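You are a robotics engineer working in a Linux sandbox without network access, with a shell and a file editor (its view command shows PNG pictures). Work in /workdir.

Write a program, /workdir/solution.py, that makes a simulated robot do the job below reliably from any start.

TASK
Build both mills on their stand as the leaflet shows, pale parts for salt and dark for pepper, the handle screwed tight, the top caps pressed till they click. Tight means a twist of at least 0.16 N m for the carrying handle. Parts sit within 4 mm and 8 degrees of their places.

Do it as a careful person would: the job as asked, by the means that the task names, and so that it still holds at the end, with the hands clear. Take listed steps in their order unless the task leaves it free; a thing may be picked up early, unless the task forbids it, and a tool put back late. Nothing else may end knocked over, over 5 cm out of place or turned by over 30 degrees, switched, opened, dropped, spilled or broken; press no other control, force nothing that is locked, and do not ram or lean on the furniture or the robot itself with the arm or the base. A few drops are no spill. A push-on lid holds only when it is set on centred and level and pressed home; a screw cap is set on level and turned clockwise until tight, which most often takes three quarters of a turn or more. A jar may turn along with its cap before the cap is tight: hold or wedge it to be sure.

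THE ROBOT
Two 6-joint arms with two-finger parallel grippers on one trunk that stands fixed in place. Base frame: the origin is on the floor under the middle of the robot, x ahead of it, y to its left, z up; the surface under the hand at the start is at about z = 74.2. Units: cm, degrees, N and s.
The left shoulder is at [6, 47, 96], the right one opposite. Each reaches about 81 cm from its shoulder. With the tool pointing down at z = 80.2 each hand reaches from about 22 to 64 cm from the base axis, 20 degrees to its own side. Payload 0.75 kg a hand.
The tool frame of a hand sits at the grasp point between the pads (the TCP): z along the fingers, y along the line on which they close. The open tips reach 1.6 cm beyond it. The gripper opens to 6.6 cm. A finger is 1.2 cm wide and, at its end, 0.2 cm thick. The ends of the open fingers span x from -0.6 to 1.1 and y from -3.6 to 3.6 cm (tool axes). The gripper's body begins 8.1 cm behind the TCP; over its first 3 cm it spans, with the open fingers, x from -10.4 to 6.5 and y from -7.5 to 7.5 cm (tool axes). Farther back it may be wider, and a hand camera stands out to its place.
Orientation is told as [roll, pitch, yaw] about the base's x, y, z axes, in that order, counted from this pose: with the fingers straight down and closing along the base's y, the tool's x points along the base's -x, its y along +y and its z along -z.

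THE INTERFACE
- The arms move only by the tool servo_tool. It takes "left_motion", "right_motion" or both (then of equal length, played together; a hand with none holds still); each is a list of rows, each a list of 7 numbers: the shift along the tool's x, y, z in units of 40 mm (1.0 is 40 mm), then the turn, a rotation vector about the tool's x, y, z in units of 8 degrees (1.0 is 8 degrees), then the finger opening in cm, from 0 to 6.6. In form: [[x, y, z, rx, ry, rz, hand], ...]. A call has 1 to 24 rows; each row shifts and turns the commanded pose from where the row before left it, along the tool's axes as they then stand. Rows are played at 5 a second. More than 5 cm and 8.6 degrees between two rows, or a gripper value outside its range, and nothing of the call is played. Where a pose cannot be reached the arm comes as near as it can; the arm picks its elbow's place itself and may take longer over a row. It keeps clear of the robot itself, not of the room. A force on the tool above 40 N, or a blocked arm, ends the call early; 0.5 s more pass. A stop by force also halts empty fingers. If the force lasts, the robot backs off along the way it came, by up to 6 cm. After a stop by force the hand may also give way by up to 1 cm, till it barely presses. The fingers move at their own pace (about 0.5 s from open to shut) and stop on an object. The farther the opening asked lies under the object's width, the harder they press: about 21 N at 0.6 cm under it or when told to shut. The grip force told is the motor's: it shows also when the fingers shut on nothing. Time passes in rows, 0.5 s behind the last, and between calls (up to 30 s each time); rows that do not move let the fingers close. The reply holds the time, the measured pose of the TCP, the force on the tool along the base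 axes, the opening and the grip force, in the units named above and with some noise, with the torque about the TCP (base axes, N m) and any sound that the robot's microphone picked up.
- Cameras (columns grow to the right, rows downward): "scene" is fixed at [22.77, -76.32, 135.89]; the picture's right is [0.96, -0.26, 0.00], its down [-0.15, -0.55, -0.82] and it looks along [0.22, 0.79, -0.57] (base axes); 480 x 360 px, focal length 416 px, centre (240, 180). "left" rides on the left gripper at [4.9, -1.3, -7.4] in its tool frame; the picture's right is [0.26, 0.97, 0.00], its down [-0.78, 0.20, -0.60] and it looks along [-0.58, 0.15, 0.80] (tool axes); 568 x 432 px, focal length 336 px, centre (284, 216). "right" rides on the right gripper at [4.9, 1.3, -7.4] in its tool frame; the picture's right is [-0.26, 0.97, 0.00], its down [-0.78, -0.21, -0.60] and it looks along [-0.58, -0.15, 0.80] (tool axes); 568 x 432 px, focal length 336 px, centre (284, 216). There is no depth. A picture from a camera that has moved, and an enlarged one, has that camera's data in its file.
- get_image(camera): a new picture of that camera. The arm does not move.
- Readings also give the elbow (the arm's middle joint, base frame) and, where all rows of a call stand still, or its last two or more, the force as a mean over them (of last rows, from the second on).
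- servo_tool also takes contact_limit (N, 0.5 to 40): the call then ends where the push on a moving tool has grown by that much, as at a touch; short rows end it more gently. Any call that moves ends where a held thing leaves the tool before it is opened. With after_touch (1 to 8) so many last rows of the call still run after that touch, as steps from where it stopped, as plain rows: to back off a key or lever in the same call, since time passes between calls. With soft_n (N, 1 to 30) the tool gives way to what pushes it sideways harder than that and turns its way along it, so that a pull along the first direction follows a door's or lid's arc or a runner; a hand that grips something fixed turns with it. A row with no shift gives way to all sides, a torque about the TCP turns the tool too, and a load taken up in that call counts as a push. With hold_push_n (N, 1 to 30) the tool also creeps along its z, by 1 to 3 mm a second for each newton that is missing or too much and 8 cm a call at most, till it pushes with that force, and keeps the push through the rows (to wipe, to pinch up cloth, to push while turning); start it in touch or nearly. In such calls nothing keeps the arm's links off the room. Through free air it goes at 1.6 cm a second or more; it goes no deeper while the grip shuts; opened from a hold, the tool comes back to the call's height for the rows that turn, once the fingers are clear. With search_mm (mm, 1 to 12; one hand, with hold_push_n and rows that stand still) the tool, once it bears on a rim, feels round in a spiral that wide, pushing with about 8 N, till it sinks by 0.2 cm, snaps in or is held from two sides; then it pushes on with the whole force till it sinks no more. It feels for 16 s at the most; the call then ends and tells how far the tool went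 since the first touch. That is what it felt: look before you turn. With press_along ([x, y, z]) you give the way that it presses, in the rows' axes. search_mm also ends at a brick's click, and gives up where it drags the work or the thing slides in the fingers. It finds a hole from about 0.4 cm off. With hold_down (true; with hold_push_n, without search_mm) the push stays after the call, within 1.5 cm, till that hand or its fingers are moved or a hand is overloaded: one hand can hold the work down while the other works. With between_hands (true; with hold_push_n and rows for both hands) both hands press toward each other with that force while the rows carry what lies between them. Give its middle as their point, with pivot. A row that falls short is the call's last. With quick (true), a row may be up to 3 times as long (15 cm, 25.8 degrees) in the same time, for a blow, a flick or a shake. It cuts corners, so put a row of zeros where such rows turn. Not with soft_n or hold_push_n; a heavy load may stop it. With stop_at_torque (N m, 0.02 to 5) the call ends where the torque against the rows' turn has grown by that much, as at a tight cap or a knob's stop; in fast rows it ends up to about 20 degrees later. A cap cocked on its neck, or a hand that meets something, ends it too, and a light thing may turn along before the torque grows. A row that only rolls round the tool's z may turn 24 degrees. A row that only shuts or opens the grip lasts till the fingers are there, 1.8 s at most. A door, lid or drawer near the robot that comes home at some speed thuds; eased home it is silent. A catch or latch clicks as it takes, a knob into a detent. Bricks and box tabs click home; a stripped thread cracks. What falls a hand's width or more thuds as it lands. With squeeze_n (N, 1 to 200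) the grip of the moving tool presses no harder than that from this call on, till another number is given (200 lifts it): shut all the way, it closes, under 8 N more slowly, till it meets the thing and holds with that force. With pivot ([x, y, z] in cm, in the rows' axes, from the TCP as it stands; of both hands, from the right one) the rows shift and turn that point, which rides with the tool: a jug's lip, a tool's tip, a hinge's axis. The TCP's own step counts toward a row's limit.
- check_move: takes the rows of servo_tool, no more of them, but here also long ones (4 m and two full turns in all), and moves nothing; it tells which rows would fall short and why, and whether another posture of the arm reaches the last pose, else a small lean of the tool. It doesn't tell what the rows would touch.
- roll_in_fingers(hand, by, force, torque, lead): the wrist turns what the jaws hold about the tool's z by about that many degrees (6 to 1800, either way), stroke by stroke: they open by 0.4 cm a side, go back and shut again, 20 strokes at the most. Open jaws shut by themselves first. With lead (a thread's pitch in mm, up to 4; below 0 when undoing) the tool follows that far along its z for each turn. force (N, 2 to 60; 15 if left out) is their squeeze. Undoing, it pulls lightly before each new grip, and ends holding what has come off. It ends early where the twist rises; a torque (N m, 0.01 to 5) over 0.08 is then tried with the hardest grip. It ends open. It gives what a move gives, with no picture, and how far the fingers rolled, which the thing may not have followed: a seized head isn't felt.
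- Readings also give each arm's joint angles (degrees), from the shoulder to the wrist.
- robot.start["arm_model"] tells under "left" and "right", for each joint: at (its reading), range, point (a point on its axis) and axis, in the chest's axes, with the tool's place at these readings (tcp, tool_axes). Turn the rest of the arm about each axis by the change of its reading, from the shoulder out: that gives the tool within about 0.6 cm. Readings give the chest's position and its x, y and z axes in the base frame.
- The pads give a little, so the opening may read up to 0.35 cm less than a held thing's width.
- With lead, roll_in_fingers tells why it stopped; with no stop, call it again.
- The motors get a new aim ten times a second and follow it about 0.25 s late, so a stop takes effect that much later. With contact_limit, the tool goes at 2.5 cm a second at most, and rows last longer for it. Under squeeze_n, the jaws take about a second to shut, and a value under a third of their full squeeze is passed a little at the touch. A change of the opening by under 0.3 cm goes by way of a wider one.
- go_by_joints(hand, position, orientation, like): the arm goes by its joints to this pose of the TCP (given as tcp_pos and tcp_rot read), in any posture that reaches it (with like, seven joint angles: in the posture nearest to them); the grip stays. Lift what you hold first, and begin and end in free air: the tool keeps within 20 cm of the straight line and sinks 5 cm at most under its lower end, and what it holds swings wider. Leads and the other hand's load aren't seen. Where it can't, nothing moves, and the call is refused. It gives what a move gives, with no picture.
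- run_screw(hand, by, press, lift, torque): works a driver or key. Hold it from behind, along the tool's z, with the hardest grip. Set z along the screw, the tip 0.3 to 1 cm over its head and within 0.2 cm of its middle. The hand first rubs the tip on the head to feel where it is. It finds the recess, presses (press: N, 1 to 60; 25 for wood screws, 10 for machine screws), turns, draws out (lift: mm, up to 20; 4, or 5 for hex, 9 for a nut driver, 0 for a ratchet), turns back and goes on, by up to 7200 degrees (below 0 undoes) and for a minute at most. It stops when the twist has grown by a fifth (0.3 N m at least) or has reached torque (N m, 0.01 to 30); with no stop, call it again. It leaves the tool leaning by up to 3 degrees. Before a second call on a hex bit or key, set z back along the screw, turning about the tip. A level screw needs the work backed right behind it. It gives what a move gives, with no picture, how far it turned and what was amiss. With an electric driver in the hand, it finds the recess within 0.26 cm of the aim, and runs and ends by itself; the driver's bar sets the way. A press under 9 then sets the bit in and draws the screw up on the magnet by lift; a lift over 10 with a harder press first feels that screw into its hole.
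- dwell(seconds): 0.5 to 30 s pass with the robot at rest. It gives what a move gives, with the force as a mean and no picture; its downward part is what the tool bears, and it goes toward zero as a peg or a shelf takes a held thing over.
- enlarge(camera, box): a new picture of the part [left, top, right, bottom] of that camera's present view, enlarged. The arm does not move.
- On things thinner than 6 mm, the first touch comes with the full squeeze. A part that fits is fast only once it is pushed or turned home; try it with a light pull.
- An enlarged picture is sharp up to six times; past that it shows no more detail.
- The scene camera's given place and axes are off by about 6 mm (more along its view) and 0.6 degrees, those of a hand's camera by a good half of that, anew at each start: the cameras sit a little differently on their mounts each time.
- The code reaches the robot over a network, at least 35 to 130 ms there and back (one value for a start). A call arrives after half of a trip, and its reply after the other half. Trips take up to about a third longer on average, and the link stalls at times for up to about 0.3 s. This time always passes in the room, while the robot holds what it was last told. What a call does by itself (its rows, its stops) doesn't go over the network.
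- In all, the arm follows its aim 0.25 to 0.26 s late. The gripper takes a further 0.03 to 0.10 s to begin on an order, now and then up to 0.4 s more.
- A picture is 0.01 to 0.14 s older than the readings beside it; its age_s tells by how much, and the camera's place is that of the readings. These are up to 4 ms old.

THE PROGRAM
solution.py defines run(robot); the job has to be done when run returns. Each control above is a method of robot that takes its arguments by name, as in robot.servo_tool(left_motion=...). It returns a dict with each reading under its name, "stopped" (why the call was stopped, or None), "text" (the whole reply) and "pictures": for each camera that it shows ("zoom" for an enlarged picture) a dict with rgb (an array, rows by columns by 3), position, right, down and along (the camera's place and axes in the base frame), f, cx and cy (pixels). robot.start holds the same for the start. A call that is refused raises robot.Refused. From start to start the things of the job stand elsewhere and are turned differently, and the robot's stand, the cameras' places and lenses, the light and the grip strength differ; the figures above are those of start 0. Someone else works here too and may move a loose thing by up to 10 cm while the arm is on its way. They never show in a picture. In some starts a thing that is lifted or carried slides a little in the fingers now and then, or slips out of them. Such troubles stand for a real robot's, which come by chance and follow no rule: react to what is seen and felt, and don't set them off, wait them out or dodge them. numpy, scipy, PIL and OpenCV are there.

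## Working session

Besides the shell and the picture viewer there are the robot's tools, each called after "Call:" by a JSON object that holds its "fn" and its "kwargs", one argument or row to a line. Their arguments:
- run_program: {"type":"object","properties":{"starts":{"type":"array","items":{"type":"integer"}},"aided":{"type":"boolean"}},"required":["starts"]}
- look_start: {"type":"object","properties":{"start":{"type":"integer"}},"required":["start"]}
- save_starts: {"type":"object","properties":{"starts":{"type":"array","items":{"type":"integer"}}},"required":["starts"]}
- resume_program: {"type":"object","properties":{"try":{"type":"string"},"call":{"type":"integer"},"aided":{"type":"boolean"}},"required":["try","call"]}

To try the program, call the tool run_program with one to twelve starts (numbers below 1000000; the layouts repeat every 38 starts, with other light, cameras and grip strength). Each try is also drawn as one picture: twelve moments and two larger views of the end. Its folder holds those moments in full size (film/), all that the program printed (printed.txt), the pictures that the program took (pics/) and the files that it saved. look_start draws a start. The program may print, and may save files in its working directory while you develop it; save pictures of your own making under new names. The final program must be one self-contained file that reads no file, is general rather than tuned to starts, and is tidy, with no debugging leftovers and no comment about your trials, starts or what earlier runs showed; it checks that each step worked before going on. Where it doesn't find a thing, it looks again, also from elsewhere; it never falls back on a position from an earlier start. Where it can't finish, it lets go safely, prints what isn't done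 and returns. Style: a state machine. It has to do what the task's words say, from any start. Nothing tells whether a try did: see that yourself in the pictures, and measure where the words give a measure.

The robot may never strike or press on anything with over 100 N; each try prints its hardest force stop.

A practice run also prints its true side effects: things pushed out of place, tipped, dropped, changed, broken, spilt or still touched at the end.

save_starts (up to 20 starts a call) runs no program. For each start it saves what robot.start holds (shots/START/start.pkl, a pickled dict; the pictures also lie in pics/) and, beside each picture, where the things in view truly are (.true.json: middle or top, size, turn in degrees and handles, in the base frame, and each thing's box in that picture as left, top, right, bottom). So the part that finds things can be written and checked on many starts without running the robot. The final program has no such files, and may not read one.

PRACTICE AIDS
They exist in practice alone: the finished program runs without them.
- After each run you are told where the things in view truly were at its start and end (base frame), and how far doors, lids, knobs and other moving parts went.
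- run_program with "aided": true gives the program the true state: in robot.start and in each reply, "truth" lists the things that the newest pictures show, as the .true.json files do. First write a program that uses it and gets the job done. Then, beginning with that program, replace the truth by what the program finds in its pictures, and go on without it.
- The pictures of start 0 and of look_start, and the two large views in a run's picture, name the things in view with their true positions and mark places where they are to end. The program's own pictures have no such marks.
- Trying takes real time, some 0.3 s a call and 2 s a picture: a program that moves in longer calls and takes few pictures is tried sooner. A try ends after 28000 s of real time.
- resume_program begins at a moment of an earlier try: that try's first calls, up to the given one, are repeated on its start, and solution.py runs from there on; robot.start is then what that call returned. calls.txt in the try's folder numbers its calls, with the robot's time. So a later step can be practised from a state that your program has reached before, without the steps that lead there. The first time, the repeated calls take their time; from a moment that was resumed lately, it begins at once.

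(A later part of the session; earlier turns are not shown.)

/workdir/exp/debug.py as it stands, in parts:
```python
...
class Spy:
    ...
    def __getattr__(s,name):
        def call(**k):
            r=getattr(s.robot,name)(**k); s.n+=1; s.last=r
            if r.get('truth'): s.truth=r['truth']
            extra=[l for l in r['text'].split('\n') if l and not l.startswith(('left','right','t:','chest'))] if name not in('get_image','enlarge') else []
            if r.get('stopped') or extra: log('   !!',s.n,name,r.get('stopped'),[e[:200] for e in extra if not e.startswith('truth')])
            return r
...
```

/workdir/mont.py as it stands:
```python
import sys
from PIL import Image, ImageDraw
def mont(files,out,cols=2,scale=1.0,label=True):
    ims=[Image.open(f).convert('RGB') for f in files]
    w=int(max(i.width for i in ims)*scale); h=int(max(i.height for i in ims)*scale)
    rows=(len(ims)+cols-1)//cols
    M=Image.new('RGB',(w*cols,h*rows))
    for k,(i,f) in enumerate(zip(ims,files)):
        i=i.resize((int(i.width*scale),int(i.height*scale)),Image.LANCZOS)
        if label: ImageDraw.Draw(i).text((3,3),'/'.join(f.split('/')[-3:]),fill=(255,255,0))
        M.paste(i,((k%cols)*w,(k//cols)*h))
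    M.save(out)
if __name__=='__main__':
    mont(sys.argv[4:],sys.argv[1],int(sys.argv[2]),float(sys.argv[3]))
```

View /workdir/runs/014_start0/film.png

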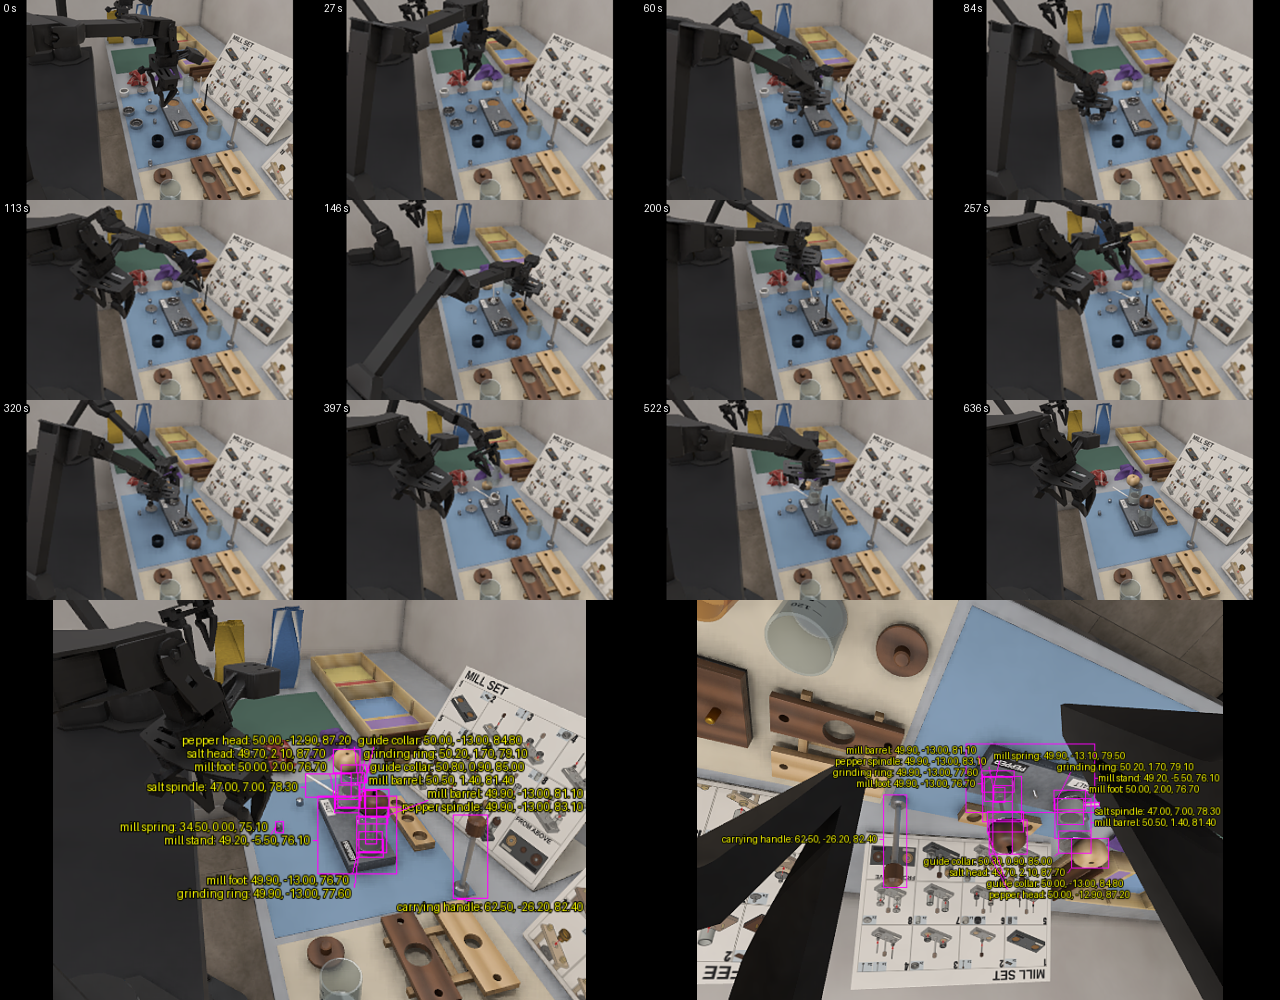

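```bash
cd /workdir && awk '/^115 choose/,/^146 choose/' runs/014_start0/out.txt | cut -c1-230; ls runs/014_start0/ov | awk -F_ '$1>115 && $1<147' | tr '\n' ' '
```

```text
115 choose ('spring', 'salt') t=165 real=222 cpu=14
   plan left spring [39.37 -6.98 74.14] lean 40 heading -78
115 approach ('spring', 'salt') t=165 real=222 cpu=15
      play 116 r 15 err [-0.31 -0.19  0.15] [ 0.21 -1.22  0.54 -0.15  0.    0.38] F [6.0, 5.1, 5.1] M [0.21, -0.17, 0.02] w 2.83 0.0
      play 117 l 6 err [ 0.1  -0.04  0.12] [-0.   -0.05 -0.15  0.42 -0.07 -0.26] F [2.6, -1.5, 5.0] M [0.14, 0.2, -0.2] w 3.55 0.1
   see 118 spring:0.68(59) moved [-0.19  0.33 -0.04] tilt 0.0 true [38.7, -6.0, 75.1] tilt 0 err [ 0.48 -0.66 -0.  ]
      play 119 l 5 err [-0.06 -0.01 -0.07] [-0.1   0.04  0.02  0.32 -0.09 -0.57] F [-6.1, 8.4, 5.2] M [0.13, 0.23, -0.22] w 3.55 0.0
   see 120 spring:0.01(78) moved [-0. -0. -0.] tilt 0.1 true [34.5, 0.0, 75.1] tilt 0 err [ 4.68 -6.66 -0.  ]
120 grasp ('spring', 'salt') t=174 real=231 cpu=15
      play 122 l 4 err [0.01 0.08 0.  ] [ 0.08 -0.11  0.29 -0.63 -0.11  0.32] F [-7.2, 10.3, 5.6] M [0.0, 0.13, -0.08] w 3.55 0.0
   settle 122 +0 [0.01 0.07 0.  ] -> [0.01 0.07 0.  ] [-0.15  0.21  0.25] True
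      play 124 l 4 err [-0.03 -0.02 -0.7 ] [ 0.    0.94 -0.56 -0.01  0.16 -0.05] F [7.7, -9.6, -8.4] M [-0.2, -0.22, 0.17] w 0.0 15.7
124 carry ('spring', 'salt') t=179 real=236 cpu=15
      play 125 l 15 err [-0.08 -0.17  0.45] [-0.14 -0.31 -0.13 -0.14 -0.01 -0.35] F [13.1, -13.2, -0.8] M [0.19, 0.23, -0.06] w 0.0 16.2
125 align ('spring', 'salt') t=183 real=238 cpu=15
      play 126 l 4 err [0.12 0.11 0.62] [ 0.27 -0.59  0.11 -0.64  0.04  0.65] F [1.8, -1.4, 6.0] M [0.26, 0.21, -0.16] w 0.0 16.6
      play 127 r 14 err [ 0.06 -0.13 -0.48] [-0.11  0.52 -0.17 -0.25  0.5  -0.  ] F [-10.0, -10.2, -1.4] M [-0.25, 0.16, 0.06] w 2.83 0.1
   see 129 spring:0.30(23)/0.31(46) stand:0.70(49)/0.00(0) foot:0.00(0)/0.00(0) spindle:0.72(28)/0.94(44) moved [ 0.48 -0.26 -0.17] tilt 0.9 true [34.5, 0.0, 75.1] tilt 0 err [16.01  1.82 16.93]
      play 131 l 2 err [0.14 0.05 0.06] [ 0.06 -0.03  0.02  0.18 -0.29 -0.12] F [0.3, -0.4, 3.2] M [-0.18, -0.21, 0.12] w 0.0 17.0
      play 132 l 2 err [-0.04  0.07 -0.09] [ 0.04  0.03  0.01  0.03  0.26 -0.03] F [5.9, -6.2, 0.5] M [-0.08, -0.17, 0.04] w 0.0 16.4
   settle 130 +2 [ 0.42 -0.19  0.66] -> [-0.05  0.07 -0.09] [ 0.29  0.39 -0.6 ] True
   see 134 spring:0.10(23)/0.21(57) stand:0.72(90)/0.00(0) foot:0.00(0)/0.00(0) spindle:0.82(32)/0.91(40) moved [ 0.02 -0.01  0.02] tilt 0.6 true [34.5, 0.0, 75.1] tilt 0 err [15.57  2.06 16.16]
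      play 136 l 2 err [-0.06  0.01 -0.08] [-0.03  0.04  0.01  0.1   0.14 -0.03] F [1.0, -1.9, -3.0] M [-0.01, -0.08, 0.03] w 0.0 16.3
   settle 135 +1 [-0.07  0.08 -0.1 ] -> [-0.06  0.01 -0.08] [ 0.33  0.27 -0.61] True
136 thread ('spring', 'salt') t=194 real=251 cpu=16
      play 137 l 4 err [ 0.1  -0.07  0.65] [-0.05 -0.39 -0.49  0.62  0.35 -0.58] F [0.7, -0.6, 4.9] M [0.25, 0.23, -0.17] w 0.0 16.2
   THREAD spring spindle [-0.06  0.01  0.42] -> [ 0.12 -0.08 -0.45] above seat 10.58 lower
137 lower ('spring', 'salt') t=195 real=252 cpu=16
      play 138 l 6 err [ 0.34 -0.43  2.35] [-0.02 -1.77 -0.27 -1.18 -0.79  0.65] F [-5.9, 5.1, 16.4] M [0.09, 0.26, -0.15] w 0.0 16.5
      play 139 l 12 err [-0.28  0.38 -1.  ] [ 0.14  0.49  0.65 -0.07  0.25  0.25] F [-1.9, 1.7, 3.5] M [0.18, 0.24, -0.16] w 0.0 16.1
      play 140 l 4 err [ 0.17  0.21 -0.11] [ 0.11 -0.01  0.19  0.61 -0.41 -0.41] F [3.8, -1.8, 4.9] M [0.21, 0.26, -0.18] w 0.0 16.8
      play 141 l 6 err [ 0.29 -0.11  1.15] [ 0.05 -1.02 -0.06  0.23 -0.13 -0.25] F [0.3, 1.3, 10.1] M [0.27, 0.31, -0.19] w 0.0 16.5
      play 142 l 7 err [ 0.44 -0.34  2.07] [ 0.11 -1.77 -0.11 -0.91 -0.04  0.65] F [-6.4, 9.5, 22.9] M [0.63, 0.7, -0.22] w 0.0 16.3
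142 release ('spring', 'salt') t=205 real=267 cpu=16
   RELEASE spring [ 0.55 -0.53  1.8 ]
      play 144 l 6 err [-0.23  0.25 -1.3 ] [ 0.03  1.06  0.3   0.01 -0.09  0.02] F [9.9, -9.2, -5.7] M [-0.01, -0.28, 0.14] w 3.6 0.2
144 inspect ('spring', 'salt') t=208 real=272 cpu=16
   see 146 spring:0.22(52)/0.06(53) stand:0.66(179)/0.77(37) foot:0.49(251)/0.55(128) spindle:0.28(137)/0.10(130) moved [-0.15 -0.32  0.29] tilt 1.6 true [34.5, 0.0, 75.1] tilt 0 err [16.08  1.39  6.78]
   RESULT spring [ 0.57 -0.73  2.07] stand [49.28 -5.47 74.38] true [34.5, 0.0, 75.1] tilt 0 err [16.08  1.39  6.78]
146 choose ('spring', 'pepper') t=208 real=275 cpu=17
0118_0.jpg 0120_0.jpg 0129_0.jpg 0129_1.jpg 0134_0.jpg 0134_1.jpg 0146_0.jpg 0146_1.jpg 
```

```bash
cd /workdir && for s in 1 2; do grep -v "play " runs/014_start$s/out.txt | cut -c1-230 | grep -E "plan|THREAD|RESULT|TROUBLE|!!|refound"; echo; done
```

```text
   plan left foot [34.79 -0.06 74.11] lean 25 heading -59
   THREAD foot stand [-0.01 -0.09  0.45] -> [ 0.12 -0.11 -0.58] above seat 0.02 lower
   RESULT foot [ 0.06 -0.04  0.02] stand [45.81 -7.33 74.29] true [36.0, -8.7, 75.0] tilt 0 err [10.38  8.84  1.83]
   plan right foot [35.92 -8.73 74.12] lean 20 heading 52
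   THREAD foot stand [-0.04 -0.05  0.33] -> [ 0.12  0.04 -0.68] above seat -0.08 lower
   RESULT foot [ 0.09 -0.02 -0.12] stand [45.75 -7.37 74.32] true [47.0, -14.7, 76.7] tilt 0 err [ 0.   -0.15 -0.03]
   plan right spindle [63.35 -0.39 74.65] lean 50 heading 29
   THREAD spindle foot [-0.05  0.06  0.38] -> [-0.14  0.02 -1.17] above seat -0.25 lower
   RESULT spindle [-0.07  0.01 -0.71] stand [45.75 -7.32 74.34] true [46.2, 0.2, 82.6] tilt 0 err [-0.01  0.02 -0.16]
   plan right spindle [63.38 -6.41 74.67] lean 40 heading 35
   THREAD spindle foot [ 0.02 -0.01  0.58] -> [ 0.07  0.13 -0.98] above seat -0.22 lower
   RESULT spindle [-0.03  0.04 -0.26] stand [45.76 -7.32 74.35] true [46.9, -14.7, 83.0] tilt 0 err [-0.03 -0.06 -0.12]
   plan left spring [41.14  7.13 74.2 ] lean 40 heading -89
   THREAD spring spindle [ 0.02 -0.02  0.59] -> [ 0.06  0.01 -1.06] above seat 9.45 lower
   RESULT spring [-0.17  0.35 -0.74] stand [45.8  -7.35 74.36] true [46.1, 0.6, 79.0] tilt 0 err [-0.   -0.01  0.07]
   plan right spring [ 30.15 -33.12  74.15] lean 45 heading -30
TROUBLE a straight move is out of reach
refound {'name': 'mill spring', 'centre': [30.2, -33.0, 75.1], 'size': [1.4, 1.4, 2.0], 'yaw': 0.0, 'tilt': 0, 'foot_top_z': [74.1, 76.1]}
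   plan right spring [ 30.2 -33.   74.1] lean 45 heading 90
   !! 158 servo_tool stopped in row 19 (right hand): the force on the tool passed its limit at 58 N (the readings are from after the stop); the commanded pose is now the measured one ['stops so far: 1, the hardest at 58 N', 'stopp
   !! 160 dwell None ['stops so far: 1, the hardest at 58 N']
   !! 161 servo_tool stopped in row 3 (right hand): the force on the tool passed its limit at 56 N (the readings are from after the stop); the commanded pose is now the measured one ['stops so far: 2, the hardest at 58 N', 'stoppe
   !! 162 servo_tool stopped in row 4 (right hand): the force on the tool passed its limit at 40 N (the readings are from after the stop); the commanded pose is now the measured one ['stops so far: 3, the hardest at 58 N', 'stoppe
   !! 163 servo_tool None ['stops so far: 3, the hardest at 58 N']
   !! 164 servo_tool None ['stops so far: 3, the hardest at 58 N']
   !! 165 servo_tool None ['stops so far: 3, the hardest at 58 N']
   !! 166 servo_tool None ['stops so far: 3, the hardest at 58 N']
   !! 167 servo_tool None ['stops so far: 3, the hardest at 58 N']
   !! 168 servo_tool None ['stops so far: 3, the hardest at 58 N']
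   !! 169 servo_tool None ['stops so far: 3, the hardest at 58 N']
   !! 170 servo_tool None ['stops so far: 3, the hardest at 58 N']
   !! 171 servo_tool None ['stops so far: 3, the hardest at 58 N']
   !! 172 servo_tool None ['stops so far: 3, the hardest at 58 N']
   !! 175 dwell None ['stops so far: 3, the hardest at 58 N']
   !! 176 servo_tool None ['stops so far: 3, the hardest at 58 N']
   !! 179 dwell None ['stops so far: 3, the hardest at 58 N']
   !! 180 servo_tool None ['stops so far: 3, the hardest at 58 N']
   !! 181 servo_tool None ['stops so far: 3, the hardest at 58 N']
   !! 182 servo_tool None ['stops so far: 3, the hardest at 58 N']
   THREAD spring spindle [ 0.04 -0.02  0.48] -> [ 0.07  0.01 -0.93] above seat 10.02 lower
   !! 183 servo_tool None ['stops so far: 3, the hardest at 58 N']
   !! 184 servo_tool None ['stops so far: 3, the hardest at 58 N']
   !! 185 servo_tool None ['stops so far: 3, the hardest at 58 N']
   !! 186 servo_tool None ['stops so far: 3, the hardest at 58 N']
   !! 187 servo_tool None ['stops so far: 3, the hardest at 58 N']
   !! 188 servo_tool None ['stops so far: 3, the hardest at 58 N']
   !! 189 servo_tool None ['stops so far: 3, the hardest at 58 N']
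   RESULT spring [-0.09  0.   -0.32] stand [45.76 -7.31 74.36] true [46.8, -14.8, 79.4] tilt 0 err [ 0.05 -0.02  0.04]
   plan left ring [35.03 19.29 74.12] lean 45 heading -84
   !! 192 servo_tool None ['stops so far: 3, the hardest at 58 N']
   !! 193 servo_tool None ['stops so far: 3, the hardest at 58 N']
   !! 195 servo_tool None ['stops so far: 3, the hardest at 58 N']
   !! 197 dwell None ['stops so far: 3, the hardest at 58 N']
   !! 198 servo_tool None ['stops so far: 3, the hardest at 58 N']
   !! 199 servo_tool None ['stops so far: 3, the hardest at 58 N']
   !! 200 servo_tool None ['stops so far: 3, the hardest at 58 N']
   !! 201 servo_tool None ['stops so far: 3, the hardest at 58 N']
   !! 202 servo_tool None ['stops so far: 3, the hardest at 58 N']
   !! 203 servo_tool None ['stops so far: 3, the hardest at 58 N']
   !! 204 servo_tool None ['stops so far: 3, the hardest at 58 N']
   THREAD ring spindle [0.08 0.07 1.78] -> [ 0.04 -0.01 -1.03] above seat 11.91 align
   !! 205 servo_tool None ['stops so far: 3, the hardest at 58 N']
   !! 206 servo_tool None ['stops so far: 3, the hardest at 58 N']
   !! 207 servo_tool None ['stops so far: 3, the hardest at 58 N']
   !! 208 servo_tool None ['stops so far: 3, the hardest at 58 N']
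   !! 209 servo_tool None ['stops so far: 3, the hardest at 58 N']
   !! 212 dwell None ['stops so far: 3, the hardest at 58 N']
   !! 213 servo_tool None ['stops so far: 3, the hardest at 58 N']
   !! 214 servo_tool None ['stops so far: 3, the hardest at 58 N']
   !! 215 servo_tool None ['stops so far: 3, the hardest at 58 N']
   !! 216 servo_tool None ['stops so far: 3, the hardest at 58 N']
   !! 217 servo_tool None ['stops so far: 3, the hardest at 58 N']
   !! 218 servo_tool None ['stops so far: 3, the hardest at 58 N']
   THREAD ring foot [ 0.06 -0.01  0.47] -> [-0.04  0.04 -1.13] above seat 0.29 lower
   !! 219 servo_tool None ['stops so far: 3, the hardest at 58 N']
   !! 220 servo_tool None ['stops so far: 3, the hardest at 58 N']
   !! 221 servo_tool None ['stops so far: 3, the hardest at 58 N']
   RESULT ring [ 0.08  0.02 -0.49] stand [45.74 -7.37 74.37] true [46.3, 0.2, 77.3] tilt 0 err [ 0.01 -0.01 -0.  ]
   plan right ring [33.    8.53 74.14] lean 45 heading 34
   !! 224 servo_tool None ['stops so far: 3, the hardest at 58 N']
   !! 225 servo_tool None ['stops so far: 3, the hardest at 58 N']
   !! 227 servo_tool None ['stops so far: 3, the hardest at 58 N']
   !! 229 dwell None ['stops so far: 3, the hardest at 58 N']
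   !! 230 servo_tool None ['stops so far: 3, the hardest at 58 N']
   !! 231 servo_tool None ['stops so far: 3, the hardest at 58 N']
   !! 232 servo_tool None ['stops so far: 3, the hardest at 58 N']
   !! 233 servo_tool None ['stops so far: 3, the hardest at 58 N']
   !! 234 servo_tool None ['stops so far: 3, the hardest at 58 N']
   !! 235 servo_tool None ['stops so far: 3, the hardest at 58 N']
   THREAD ring spindle [0.1  0.11 2.05] -> [-0.15  0.12 -1.34] above seat 12.03 align
   !! 236 servo_tool None ['stops so far: 3, the hardest at 58 N']
   !! 237 servo_tool None ['stops so far: 3, the hardest at 58 N']
   !! 238 servo_tool None ['stops so far: 3, the hardest at 58 N']
   !! 239 servo_tool None ['stops so far: 3, the hardest at 58 N']
   !! 240 servo_tool None ['stops so far: 3, the hardest at 58 N']
   !! 243 dwell None ['stops so far: 3, the hardest at 58 N']
   !! 244 servo_tool None ['stops so far: 3, the hardest at 58 N']
   !! 245 servo_tool None ['stops so far: 3, the hardest at 58 N']
   THREAD ring foot [-0.   -0.06  0.52] -> [ 0.1  -0.01 -1.1 ] above seat 0.16 lower
   !! 246 servo_tool None ['stops so far: 3, the hardest at 58 N']
   !! 247 servo_tool None ['stops so far: 3, the hardest at 58 N']
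   !! 248 servo_tool None ['stops so far: 3, the hardest at 58 N']
   RESULT ring [ 0.16  0.05 -0.11] stand [45.73 -7.33 74.38] true [47.0, -14.8, 77.6] tilt 0 err [0.07 0.04 0.07]
   plan left barrel [54.89 19.52 74.06] lean 35 heading -49
   !! 251 servo_tool None ['stops so far: 3, the hardest at 58 N']
   !! 252 servo_tool None ['stops so far: 3, the hardest at 58 N']
   !! 254 servo_tool None ['stops so far: 3, the hardest at 58 N']
   !! 256 dwell None ['stops so far: 3, the hardest at 58 N']
   !! 257 servo_tool None ['stops so far: 3, the hardest at 58 N']
   !! 258 servo_tool None ['stops so far: 3, the hardest at 58 N']
   !! 259 servo_tool None ['stops so far: 3, the hardest at 58 N']
   !! 260 servo_tool None ['stops so far: 3, the hardest at 58 N']
   !! 261 servo_tool None ['stops so far: 3, the hardest at 58 N']
   !! 262 servo_tool None ['stops so far: 3, the hardest at 58 N']
   !! 263 servo_tool None ['stops so far: 3, the hardest at 58 N']
   THREAD barrel spindle [ 0.11 -0.11  1.95] -> [-0.04 -0.05 -1.12] above seat 10.43 align
   !! 264 servo_tool None ['stops so far: 3, the hardest at 58 N']
   !! 265 servo_tool None ['stops so far: 3, the hardest at 58 N']
   !! 266 servo_tool None ['stops so far: 3, the hardest at 58 N']
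   !! 267 servo_tool None ['stops so far: 3, the hardest at 58 N']
   !! 270 dwell None ['stops so far: 3, the hardest at 58 N']
   !! 271 servo_tool None ['stops so far: 3, the hardest at 58 N']
   !! 272 servo_tool None ['stops so far: 3, the hardest at 58 N']
   !! 273 servo_tool None ['stops so far: 3, the hardest at 58 N']
   THREAD barrel ring [-0.04 -0.02  0.46] -> [ 0.12 -0.03 -1.03] above seat -0.12 lower
   !! 274 servo_tool None ['stops so far: 3, the hardest at 58 N']
   !! 275 servo_tool None ['stops so far: 3, the hardest at 58 N']
   RESULT barrel [-0.07 -0.01 -0.3 ] stand [45.74 -7.34 74.38] true [46.2, 0.2, 79.3] tilt 0 err [-0.02 -0.05  1.69]
   plan right barrel [ 64.19 -21.74  74.16] lean 35 heading 23
   !! 278 servo_tool None ['stops so far: 3, the hardest at 58 N']
   !! 279 servo_tool None ['stops so far: 3, the hardest at 58 N']
   !! 280 servo_tool None ['stops so far: 3, the hardest at 58 N']
   !! 282 servo_tool None ['stops so far: 3, the hardest at 58 N']
   !! 284 dwell None ['stops so far: 3, the hardest at 58 N']
   !! 285 servo_tool None ['stops so far: 3, the hardest at 58 N']
   !! 286 servo_tool None ['stops so far: 3, the hardest at 58 N']
   !! 287 servo_tool None ['stops so far: 3, the hardest at 58 N']
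   !! 288 servo_tool None ['stops so far: 3, the hardest at 58 N']
   !! 289 servo_tool None ['stops so far: 3, the hardest at 58 N']
   !! 290 servo_tool None ['stops so far: 3, the hardest at 58 N']
   !! 291 servo_tool None ['stops so far: 3, the hardest at 58 N']
   THREAD barrel spindle [-0.21 -0.14  1.92] -> [ 0.22 -0.27 -1.11] above seat 10.86 align
   !! 292 servo_tool None ['stops so far: 3, the hardest at 58 N']
   !! 293 servo_tool None ['stops so far: 3, the hardest at 58 N']
   !! 294 servo_tool None ['stops so far: 3, the hardest at 58 N']
   !! 295 servo_tool None ['stops so far: 3, the hardest at 58 N']
   !! 298 dwell None ['stops so far: 3, the hardest at 58 N']
   !! 299 servo_tool None ['stops so far: 3, the hardest at 58 N']
   !! 300 servo_tool None ['stops so far: 3, the hardest at 58 N']
   !! 301 servo_tool None ['stops so far: 3, the hardest at 58 N']
   !! 302 servo_tool None ['stops so far: 3, the hardest at 58 N']
   !! 303 servo_tool None ['stops so far: 3, the hardest at 58 N']
   !! 304 servo_tool None ['stops so far: 3, the hardest at 58 N']
   THREAD barrel ring [-0.08  0.1   0.48] -> [ 0.05 -0.03 -1.01] above seat 0.28 lower
   !! 305 servo_tool None ['stops so far: 3, the hardest at 58 N']
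   !! 306 servo_tool None ['stops so far: 3, the hardest at 58 N']
   !! 307 servo_tool None ['stops so far: 3, the hardest at 58 N']
   RESULT barrel [ 0.18  0.07 -0.12] stand [45.7  -7.32 74.38] true [47.1, -14.7, 81.1] tilt 0 err [-0.1  -0.04  0.07]
   plan left collar [42.24 12.77 74.16] lean 20 heading -43
   !! 310 servo_tool None ['stops so far: 3, the hardest at 58 N']
   !! 311 servo_tool None ['stops so far: 3, the hardest at 58 N']
   !! 313 servo_tool None ['stops so far: 3, the hardest at 58 N']
   !! 315 dwell None ['stops so far: 3, the hardest at 58 N']
   !! 316 servo_tool None ['stops so far: 3, the hardest at 58 N']
   !! 317 servo_tool None ['stops so far: 3, the hardest at 58 N']
   !! 318 servo_tool None ['stops so far: 3, the hardest at 58 N']
   !! 319 servo_tool None ['stops so far: 3, the hardest at 58 N']
   !! 320 servo_tool None ['stops so far: 3, the hardest at 58 N']
   !! 321 servo_tool None ['stops so far: 3, the hardest at 58 N']
   !! 324 dwell None ['stops so far: 3, the hardest at 58 N']
   !! 325 servo_tool None ['stops so far: 3, the hardest at 58 N']
   !! 326 servo_tool None ['stops so far: 3, the hardest at 58 N']
   THREAD collar spindle [-0.04 -0.03  0.53] -> [ 0.   -0.03 -0.95] above seat 4.20 align
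   !! 327 servo_tool None ['stops so far: 3, the hardest at 58 N']
   !! 328 servo_tool None ['stops so far: 3, the hardest at 58 N']
   !! 331 dwell None ['stops so far: 3, the hardest at 58 N']
   !! 332 servo_tool None ['stops so far: 3, the hardest at 58 N']
   !! 333 servo_tool None ['stops so far: 3, the hardest at 58 N']
   THREAD collar barrel [-0.06  0.03  0.53] -> [ 0.08 -0.1  -0.75] above seat -0.47 lower
   !! 334 servo_tool None ['stops so far: 3, the hardest at 58 N']
   !! 335 servo_tool None ['stops so far: 3, the hardest at 58 N']
   RESULT collar [-0.05 -0.03 -0.81] stand [45.74 -7.36 74.37] true [46.2, 0.2, 83.1] tilt 0 err [-0.12 -0.05  1.07]
   plan right collar [ 37.51 -23.85  74.12] lean 15 heading 16
   !! 338 servo_tool None ['stops so far: 3, the hardest at 58 N']
   !! 339 servo_tool None ['stops so far: 3, the hardest at 58 N']
   !! 341 servo_tool None ['stops so far: 3, the hardest at 58 N']
   !! 343 dwell None ['stops so far: 3, the hardest at 58 N']
   !! 344 servo_tool None ['stops so far: 3, the hardest at 58 N']
   !! 345 servo_tool None ['stops so far: 3, the hardest at 58 N']
   !! 346 servo_tool None ['stops so far: 3, the hardest at 58 N']
   !! 347 servo_tool None ['stops so far: 3, the hardest at 58 N']
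   !! 348 servo_tool None ['stops so far: 3, the hardest at 58 N']
   !! 349 servo_tool None ['stops so far: 3, the hardest at 58 N']
   !! 352 dwell None ['stops so far: 3, the hardest at 58 N']
   !! 353 servo_tool None ['stops so far: 3, the hardest at 58 N']
   !! 356 dwell None ['stops so far: 3, the hardest at 58 N']
   !! 357 servo_tool None ['stops so far: 3, the hardest at 58 N']
   !! 358 servo_tool None ['stops so far: 3, the hardest at 58 N']
   THREAD collar spindle [-0.07 -0.04  0.48] -> [ 0.14  0.13 -0.96] above seat 4.60 align
   !! 359 servo_tool None ['stops so far: 3, the hardest at 58 N']
   !! 360 servo_tool None ['stops so far: 3, the hardest at 58 N']
   !! 361 servo_tool None ['stops so far: 3, the hardest at 58 N']
   !! 364 dwell None ['stops so far: 3, the hardest at 58 N']
   !! 365 servo_tool None ['stops so far: 3, the hardest at 58 N']
   !! 366 servo_tool None ['stops so far: 3, the hardest at 58 N']
   THREAD collar barrel [0.01 0.02 0.6 ] -> [ 0.1   0.04 -0.55] above seat -0.07 lower
   !! 367 servo_tool None ['stops so far: 3, the hardest at 58 N']
   !! 368 servo_tool None ['stops so far: 3, the hardest at 58 N']
   RESULT collar [ 0.21  0.06 -0.14] stand [45.76 -7.33 74.38] true [47.0, -14.7, 84.8] tilt 0 err [ 0.   -0.05  0.04]
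   plan left head [51.09 11.36 74.26] lean 40 heading -68
   !! 371 servo_tool None ['stops so far: 3, the hardest at 58 N']
   !! 372 servo_tool None ['stops so far: 3, the hardest at 58 N']
   !! 374 servo_tool None ['stops so far: 3, the hardest at 58 N']
   !! 376 dwell None ['stops so far: 3, the hardest at 58 N']
   !! 377 servo_tool None ['stops so far: 3, the hardest at 58 N']
   !! 378 servo_tool None ['stops so far: 3, the hardest at 58 N']
   !! 379 servo_tool None ['stops so far: 3, the hardest at 58 N']
   !! 380 servo_tool None ['stops so far: 3, the hardest at 58 N']
   !! 381 servo_tool None ['stops so far: 3, the hardest at 58 N']
   !! 382 servo_tool None ['stops so far: 3, the hardest at 58 N']
   !! 383 servo_tool None ['stops so far: 3, the hardest at 58 N']
   !! 384 servo_tool None ['stops so far: 3, the hardest at 58 N']
   !! 385 servo_tool None ['stops so far: 3, the hardest at 58 N']
   !! 386 servo_tool None ['stops so far: 3, the hardest at 58 N']
   !! 389 dwell None ['stops so far: 3, the hardest at 58 N']
   !! 390 servo_tool None ['stops so far: 3, the hardest at 58 N']
   !! 391 servo_tool None ['stops so far: 3, the hardest at 58 N']
   !! 392 servo_tool None ['stops so far: 3, the hardest at 58 N']
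   !! 393 servo_tool None ['stops so far: 3, the hardest at 58 N']
   !! 394 servo_tool None ['stops so far: 3, the hardest at 58 N']
   THREAD head spindle [-0.04 -0.    0.41] -> [ 0.03 -0.07 -0.63] above seat 2.93 lower
   !! 395 servo_tool None ['stops so far: 3, the hardest at 58 N']
   !! 396 servo_tool None ['stops so far: 3, the hardest at 58 N']
   !! 397 servo_tool None ['stops so far: 3, the hardest at 58 N']
   !! 398 servo_tool None ['stops so far: 3, the hardest at 58 N']
   RESULT head [-0.15 -0.16 -0.35] stand [45.79 -7.34 74.37] true [46.1, 0.3, 85.4] tilt 0 err [-0.05 -0.31  1.66]
   plan right head [ 55.76 -22.88  74.21] lean 30 heading 56
   !! 401 servo_tool None ['stops so far: 3, the hardest at 58 N']
   !! 402 servo_tool None ['stops so far: 3, the hardest at 58 N']
   !! 404 servo_tool None ['stops so far: 3, the hardest at 58 N']
   !! 406 dwell None ['stops so far: 3, the hardest at 58 N']
   !! 407 servo_tool None ['stops so far: 3, the hardest at 58 N']
   !! 408 servo_tool None ['stops so far: 3, the hardest at 58 N']
   !! 409 servo_tool None ['stops so far: 3, the hardest at 58 N']
   !! 410 servo_tool None ['stops so far: 3, the hardest at 58 N']
   !! 411 servo_tool None ['stops so far: 3, the hardest at 58 N']
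   !! 412 servo_tool None ['stops so far: 3, the hardest at 58 N']
   !! 413 servo_tool None ['stops so far: 3, the hardest at 58 N']
   !! 416 dwell None ['stops so far: 3, the hardest at 58 N']
   !! 417 servo_tool None ['stops so far: 3, the hardest at 58 N']
   !! 418 servo_tool None ['stops so far: 3, the hardest at 58 N']
   THREAD head spindle [-0.01  0.03  0.55] -> [ 0.02  0.04 -1.06] above seat 2.92 lower
   !! 419 servo_tool None ['stops so far: 3, the hardest at 58 N']
   !! 420 servo_tool None ['stops so far: 3, the hardest at 58 N']
   !! 421 servo_tool None ['stops so far: 3, the hardest at 58 N']
   !! 422 servo_tool None ['stops so far: 3, the hardest at 58 N']
   RESULT head [0.32 0.02 0.01] stand [45.85 -7.35 74.36] true [47.1, -14.8, 87.2] tilt 0 err [ 0.04 -0.03  0.17]
   plan right head [ 47.15 -14.83  85.77] lean 30 heading 38
   !! 425 servo_tool None ['stops so far: 3, the hardest at 58 N']
   !! 426 servo_tool None ['stops so far: 3, the hardest at 58 N']

   plan left foot [41.86 24.7  74.14] lean 15 heading -32
   THREAD foot stand [ 0.04 -0.03  0.52] -> [ 0.05 -0.1  -0.65] above seat -0.05 lower
   RESULT foot [ 0.07 -0.07 -0.17] stand [44.27 -0.44 74.29] true [45.0, 6.9, 76.7] tilt 0 err [ 0.17  0.06 -0.06]
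   plan right foot [31.26 -0.89 74.12] lean 25 heading 61
   THREAD foot stand [-0.01 -0.03  0.41] -> [-0.05  0.17 -0.64] above seat -0.04 lower
   RESULT foot [-0.05  0.15 -0.12] stand [44.26 -0.51 74.32] true [45.0, -7.8, 76.7] tilt 0 err [ 0.06 -0.04 -0.01]
   plan left spindle [55.54  3.4  74.67] lean 35 heading -41
   THREAD spindle foot [ 0.1  -0.21  0.86] -> [ 0.57 -0.46  0.57] above seat 1.31 align
   THREAD spindle foot [ 0.02 -0.07  0.64] -> [ 0.83 -0.67  0.65] above seat 1.39 align
   THREAD spindle foot [-0.05  0.07  0.61] -> [ 0.79 -0.68  0.62] above seat 1.37 align
TROUBLE the spindle does not go on
   RESULT spindle [ 0.63 -0.95  1.37] stand [44.25 -0.5  74.33] true [43.7, 7.3, 83.1] tilt 14 err [ 2.03 -0.87  1.38]
   plan right spindle [56.7  -2.5  74.62] lean 40 heading 11
   THREAD spindle foot [0.04 0.03 0.56] -> [ 0.11 -0.02 -1.02] above seat -0.24 lower
   RESULT spindle [-0.06  0.08 -0.3 ] stand [44.27 -0.46 74.35] true [45.0, -7.8, 83.0] tilt 0 err [ 0.01 -0.08 -0.13]
   plan left spring [26.62 -9.01 74.13] lean 45 heading -40
TROUBLE a straight move is out of reach
```

```bash
cd /workdir && awk '/choose \(.spindle., .salt/,/choose \(.spindle., .pepper/' runs/014_start2/out.txt | cut -c1-220 | head -40; ls runs/014_start2/ov | awk -F_ '$1>68 && $1<112' | tr '\n' ' '
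```

```text
67 choose ('spindle', 'salt') t=100 real=129 cpu=9
   plan left spindle [55.54  3.4  74.67] lean 35 heading -41
67 approach ('spindle', 'salt') t=100 real=129 cpu=9
      play 68 r 16 err [-0.18  0.06  0.07] [-0.18 -0.69  0.39  0.68 -0.39 -0.98] F [6.4, 5.8, 4.5] M [0.08, -0.25, -0.05] w 6.61 0.0
      play 69 l 8 err [-0.2  -0.09  0.16] [-0.19 -0.29  0.21  0.06  0.07 -0.26] F [-11.3, 9.8, -1.4] M [-0.18, -0.14, 0.02] w 2.78 0.0
   see 70 spindle:0.65(59) moved [-0.21  0.1  -0.02] tilt 0.1 true [55.5, 3.4, 81.5] tilt 0 err [-0.17  0.1  -0.05]
      play 71 l 6 err [0.09 0.03 0.02] [ 0.06  0.12 -0.28  0.1   0.21  0.08] F [-13.3, 10.6, 1.8] M [0.24, 0.17, -0.04] w 2.78 0.0
   see 72 spindle:0.66(65) moved [ 0.04 -0.02  0.  ] tilt 0.0 true [55.5, 3.4, 81.5] tilt 0 err [-0.13  0.08 -0.05]
72 grasp ('spindle', 'salt') t=110 real=140 cpu=10
      play 74 l 4 err [0.1  0.04 0.07] [ 0.06 -0.   -0.07  0.14 -0.04 -0.  ] F [-14.2, 12.2, 1.5] M [-0.03, 0.03, 0.01] w 2.78 0.1
   settle 74 +0 [0.1  0.04 0.06] -> [0.1  0.04 0.06] [ 0.   -0.19  0.01] True
      play 76 l 4 err [-0.06  0.03 -0.96] [ 0.    0.94 -0.2  -0.08  0.11 -0.13] F [-0.8, -0.1, -7.4] M [-0.15, -0.17, 0.0] w 0.5 22.2
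76 carry ('spindle', 'salt') t=115 real=146 cpu=10
      play 77 l 11 err [0.18 0.01 0.42] [ 0.08 -0.29 -0.21  0.3   0.04 -0.07] F [1.5, -1.2, 3.4] M [0.18, 0.21, -0.02] w 0.5 22.1
77 align ('spindle', 'salt') t=118 real=149 cpu=10
      play 78 l 4 err [ 0.06 -0.02  0.03] [ 0.04 -0.03  0.13 -0.02 -0.42 -0.05] F [2.4, -0.7, 4.5] M [0.24, 0.18, -0.02] w 0.5 21.7
      play 79 r 17 err [-0.04 -0.14 -0.04] [-0.05 -0.14  0.1  -1.37 -0.34  1.22] F [-5.1, -8.9, 5.5] M [0.12, -0.08, 0.15] w 6.61 0.1
   see 81 spindle:0.88(37)/0.36(144) stand:0.75(49)/0.82(231) foot:0.00(0)/0.59(256) moved [ 0.28 -0.21  0.05] tilt 0.9 true [45.4, 6.5, 83.9] tilt 1 err [0.08 0.04 1.03]
      play 83 l 2 err [ 0.15 -0.31  0.5 ] [-0.17 -0.14 -0.49  0.34 -0.19 -0.16] F [2.9, -3.0, 8.6] M [-0.22, -0.19, 0.04] w 0.5 22.1
      play 84 l 2 err [ 0.11 -0.17  0.46] [-0.08 -0.24 -0.36  0.24  0.04 -0.3 ] F [3.2, -5.3, 10.6] M [-0.09, -0.27, -0.05] w 0.5 21.9
      play 85 l 2 err [ 0.13 -0.18  0.46] [-0.07 -0.23 -0.33  0.24 -0.05 -0.41] F [6.7, -7.7, 15.1] M [0.27, 0.18, -0.01] w 0.5 22.7
      play 86 l 2 err [ 0.16 -0.17  0.45] [ 0.11 -0.21 -0.32 -0.73 -0.15  0.55] F [5.2, -7.6, 16.1] M [0.28, 0.16, -0.03] w 0.5 22.2
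      play 87 l 2 err [ 0.12 -0.07  0.43] [ 0.02 -0.4   0.07  0.08 -0.45 -0.1 ] F [1.3, -4.5, 14.4] M [-0.1, -0.16, 0.05] w 0.5 21.9
   settle 82 +5 [ 0.4  -0.45  0.54] -> [ 0.23 -0.18  0.46] [-0.43 -0.46  0.21] False
   see 89 spindle:0.86(37)/0.27(146) stand:0.77(49)/0.69(223) foot:0.00(0)/0.44(255) moved [-0.05 -0.03  0.04] tilt 0.6 true [45.4, 6.7, 83.9] tilt 3 err [-0.08  0.12  0.98]
      play 91 l 2 err [ 0.12 -0.09  0.45] [-0.01 -0.31 -0.22  0.22 -0.   -0.17] F [4.4, -5.2, 15.5] M [0.18, 0.31, -0.03] w 0.5 21.8
      play 92 l 2 err [ 0.14 -0.1   0.44] [-0.01 -0.32 -0.12  0.25 -0.22 -0.18] F [6.3, -7.3, 15.8] M [0.16, 0.25, -0.01] w 0.5 21.9
      play 93 l 2 err [ 0.06 -0.04  0.39] [-0.02 -0.41  0.11  0.19 -0.28 -0.09] F [5.6, -6.7, 16.1] M [0.23, 0.13, -0.05] w 0.5 21.7
      play 94 l 2 err [-0.05 -0.06  0.33] [-0.02 -0.33 -0.08 -0.42  0.24  0.42] F [0.4, -2.0, 14.2] M [-0.12, -0.21, -0.03] w 0.51 22.0
      play 95 l 2 err [ 0.03 -0.1   0.33] [ 0.04 -0.33  0.13 -0.62 -0.46  0.71] F [4.5, -6.5, 16.2] M [0.25, 0.22, -0.03] w 0.5 21.9
   settle 90 +5 [ 0.13 -0.22  0.48] -> [ 0.1  -0.21  0.36] [-0.77 -0.58 -0.21] False
95 thread ('spindle', 'salt') t=137 real=179 cpu=11
      play 96 l 5 err [ 0.25 -0.18  1.67] [-0.03 -1.65  0.07  0.58 -0.46 -0.61] F [-1.6, 1.2, 19.2] M [0.04, 0.07, 0.02] w 0.54 21.7
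   THREAD spindle foot [ 0.1  -0.21  0.86] -> [ 0.57 -0.46  0.57] above seat 1.31 align
96 align ('spindle', 'salt') t=139 real=181 cpu=11
      play 97 l 2 err [-0.24  0.33 -0.52] [-0.02  0.08  0.57  0.53  0.32 -0.55] F [-1.0, 2.2, -6.6] M [-0.18, -0.17, 0.01] w 0.51 21.9
   see 99 spindle:0.88(38)/0.27(149) stand:0.60(98)/0.84(220) foot:0.00(0)/0.55(236) moved [-0.07 -0.11  0.13] tilt 0.6 true [45.1, 7.2, 83.9] tilt 4 err [-0.27  0.19  0.6 ]
      play 101 l 2 err [-0.09  0.12  0.11] [ 0.08 -0.26  0.07 -0.39  0.49  0.64] F [-8.8, 8.6, 2.6] M [0.28, 0.23, 0.01] w 0.51 21.5
      play 102 l 2 err [ 0.03 -0.08  0.12] [-0.01  0.02 -0.3  -0.18  0.29  0.3 ] F [-8.2, 8.2, 3.4] M [0.22, 0.26, -0.01] w 0.51 22.1
   settle 100 +2 [-0.51  0.45  0.18] -> [ 0.02 -0.07  0.14] [-0.41 -0.36 -0.43] True
0070_0.jpg 0072_0.jpg 0081_0.jpg 0081_1.jpg 0089_0.jpg 0089_1.jpg 0099_0.jpg 0099_1.jpg 0106_0.jpg 0106_1.jpg 
```

```bash
cd /workdir && sed -i "s/if l and not l.startswith(('left','right','t:','chest'))/if l and not l.startswith(('left','right','t:','chest','stop'))/" exp/debug.py && python3 mont.py tmp/m.png 4 0.62 $(ls runs/014_start1/ov/00{03,05,07,09,11,14,16,18,20,22}_0.jpg) runs/014_start1/film/*01*.png shots/1/pics/*scene.png 2>&1 | tail -3; ls runs/014_start1/film | head -20
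```

```text
00_0s.png
01_27s.png
02_54s.png
03_91s.png
04_118s.png
05_152s.png
06_189s.png
07_239s.png
08_298s.png
09_413s.png
10_513s.png
11_619s.png
```

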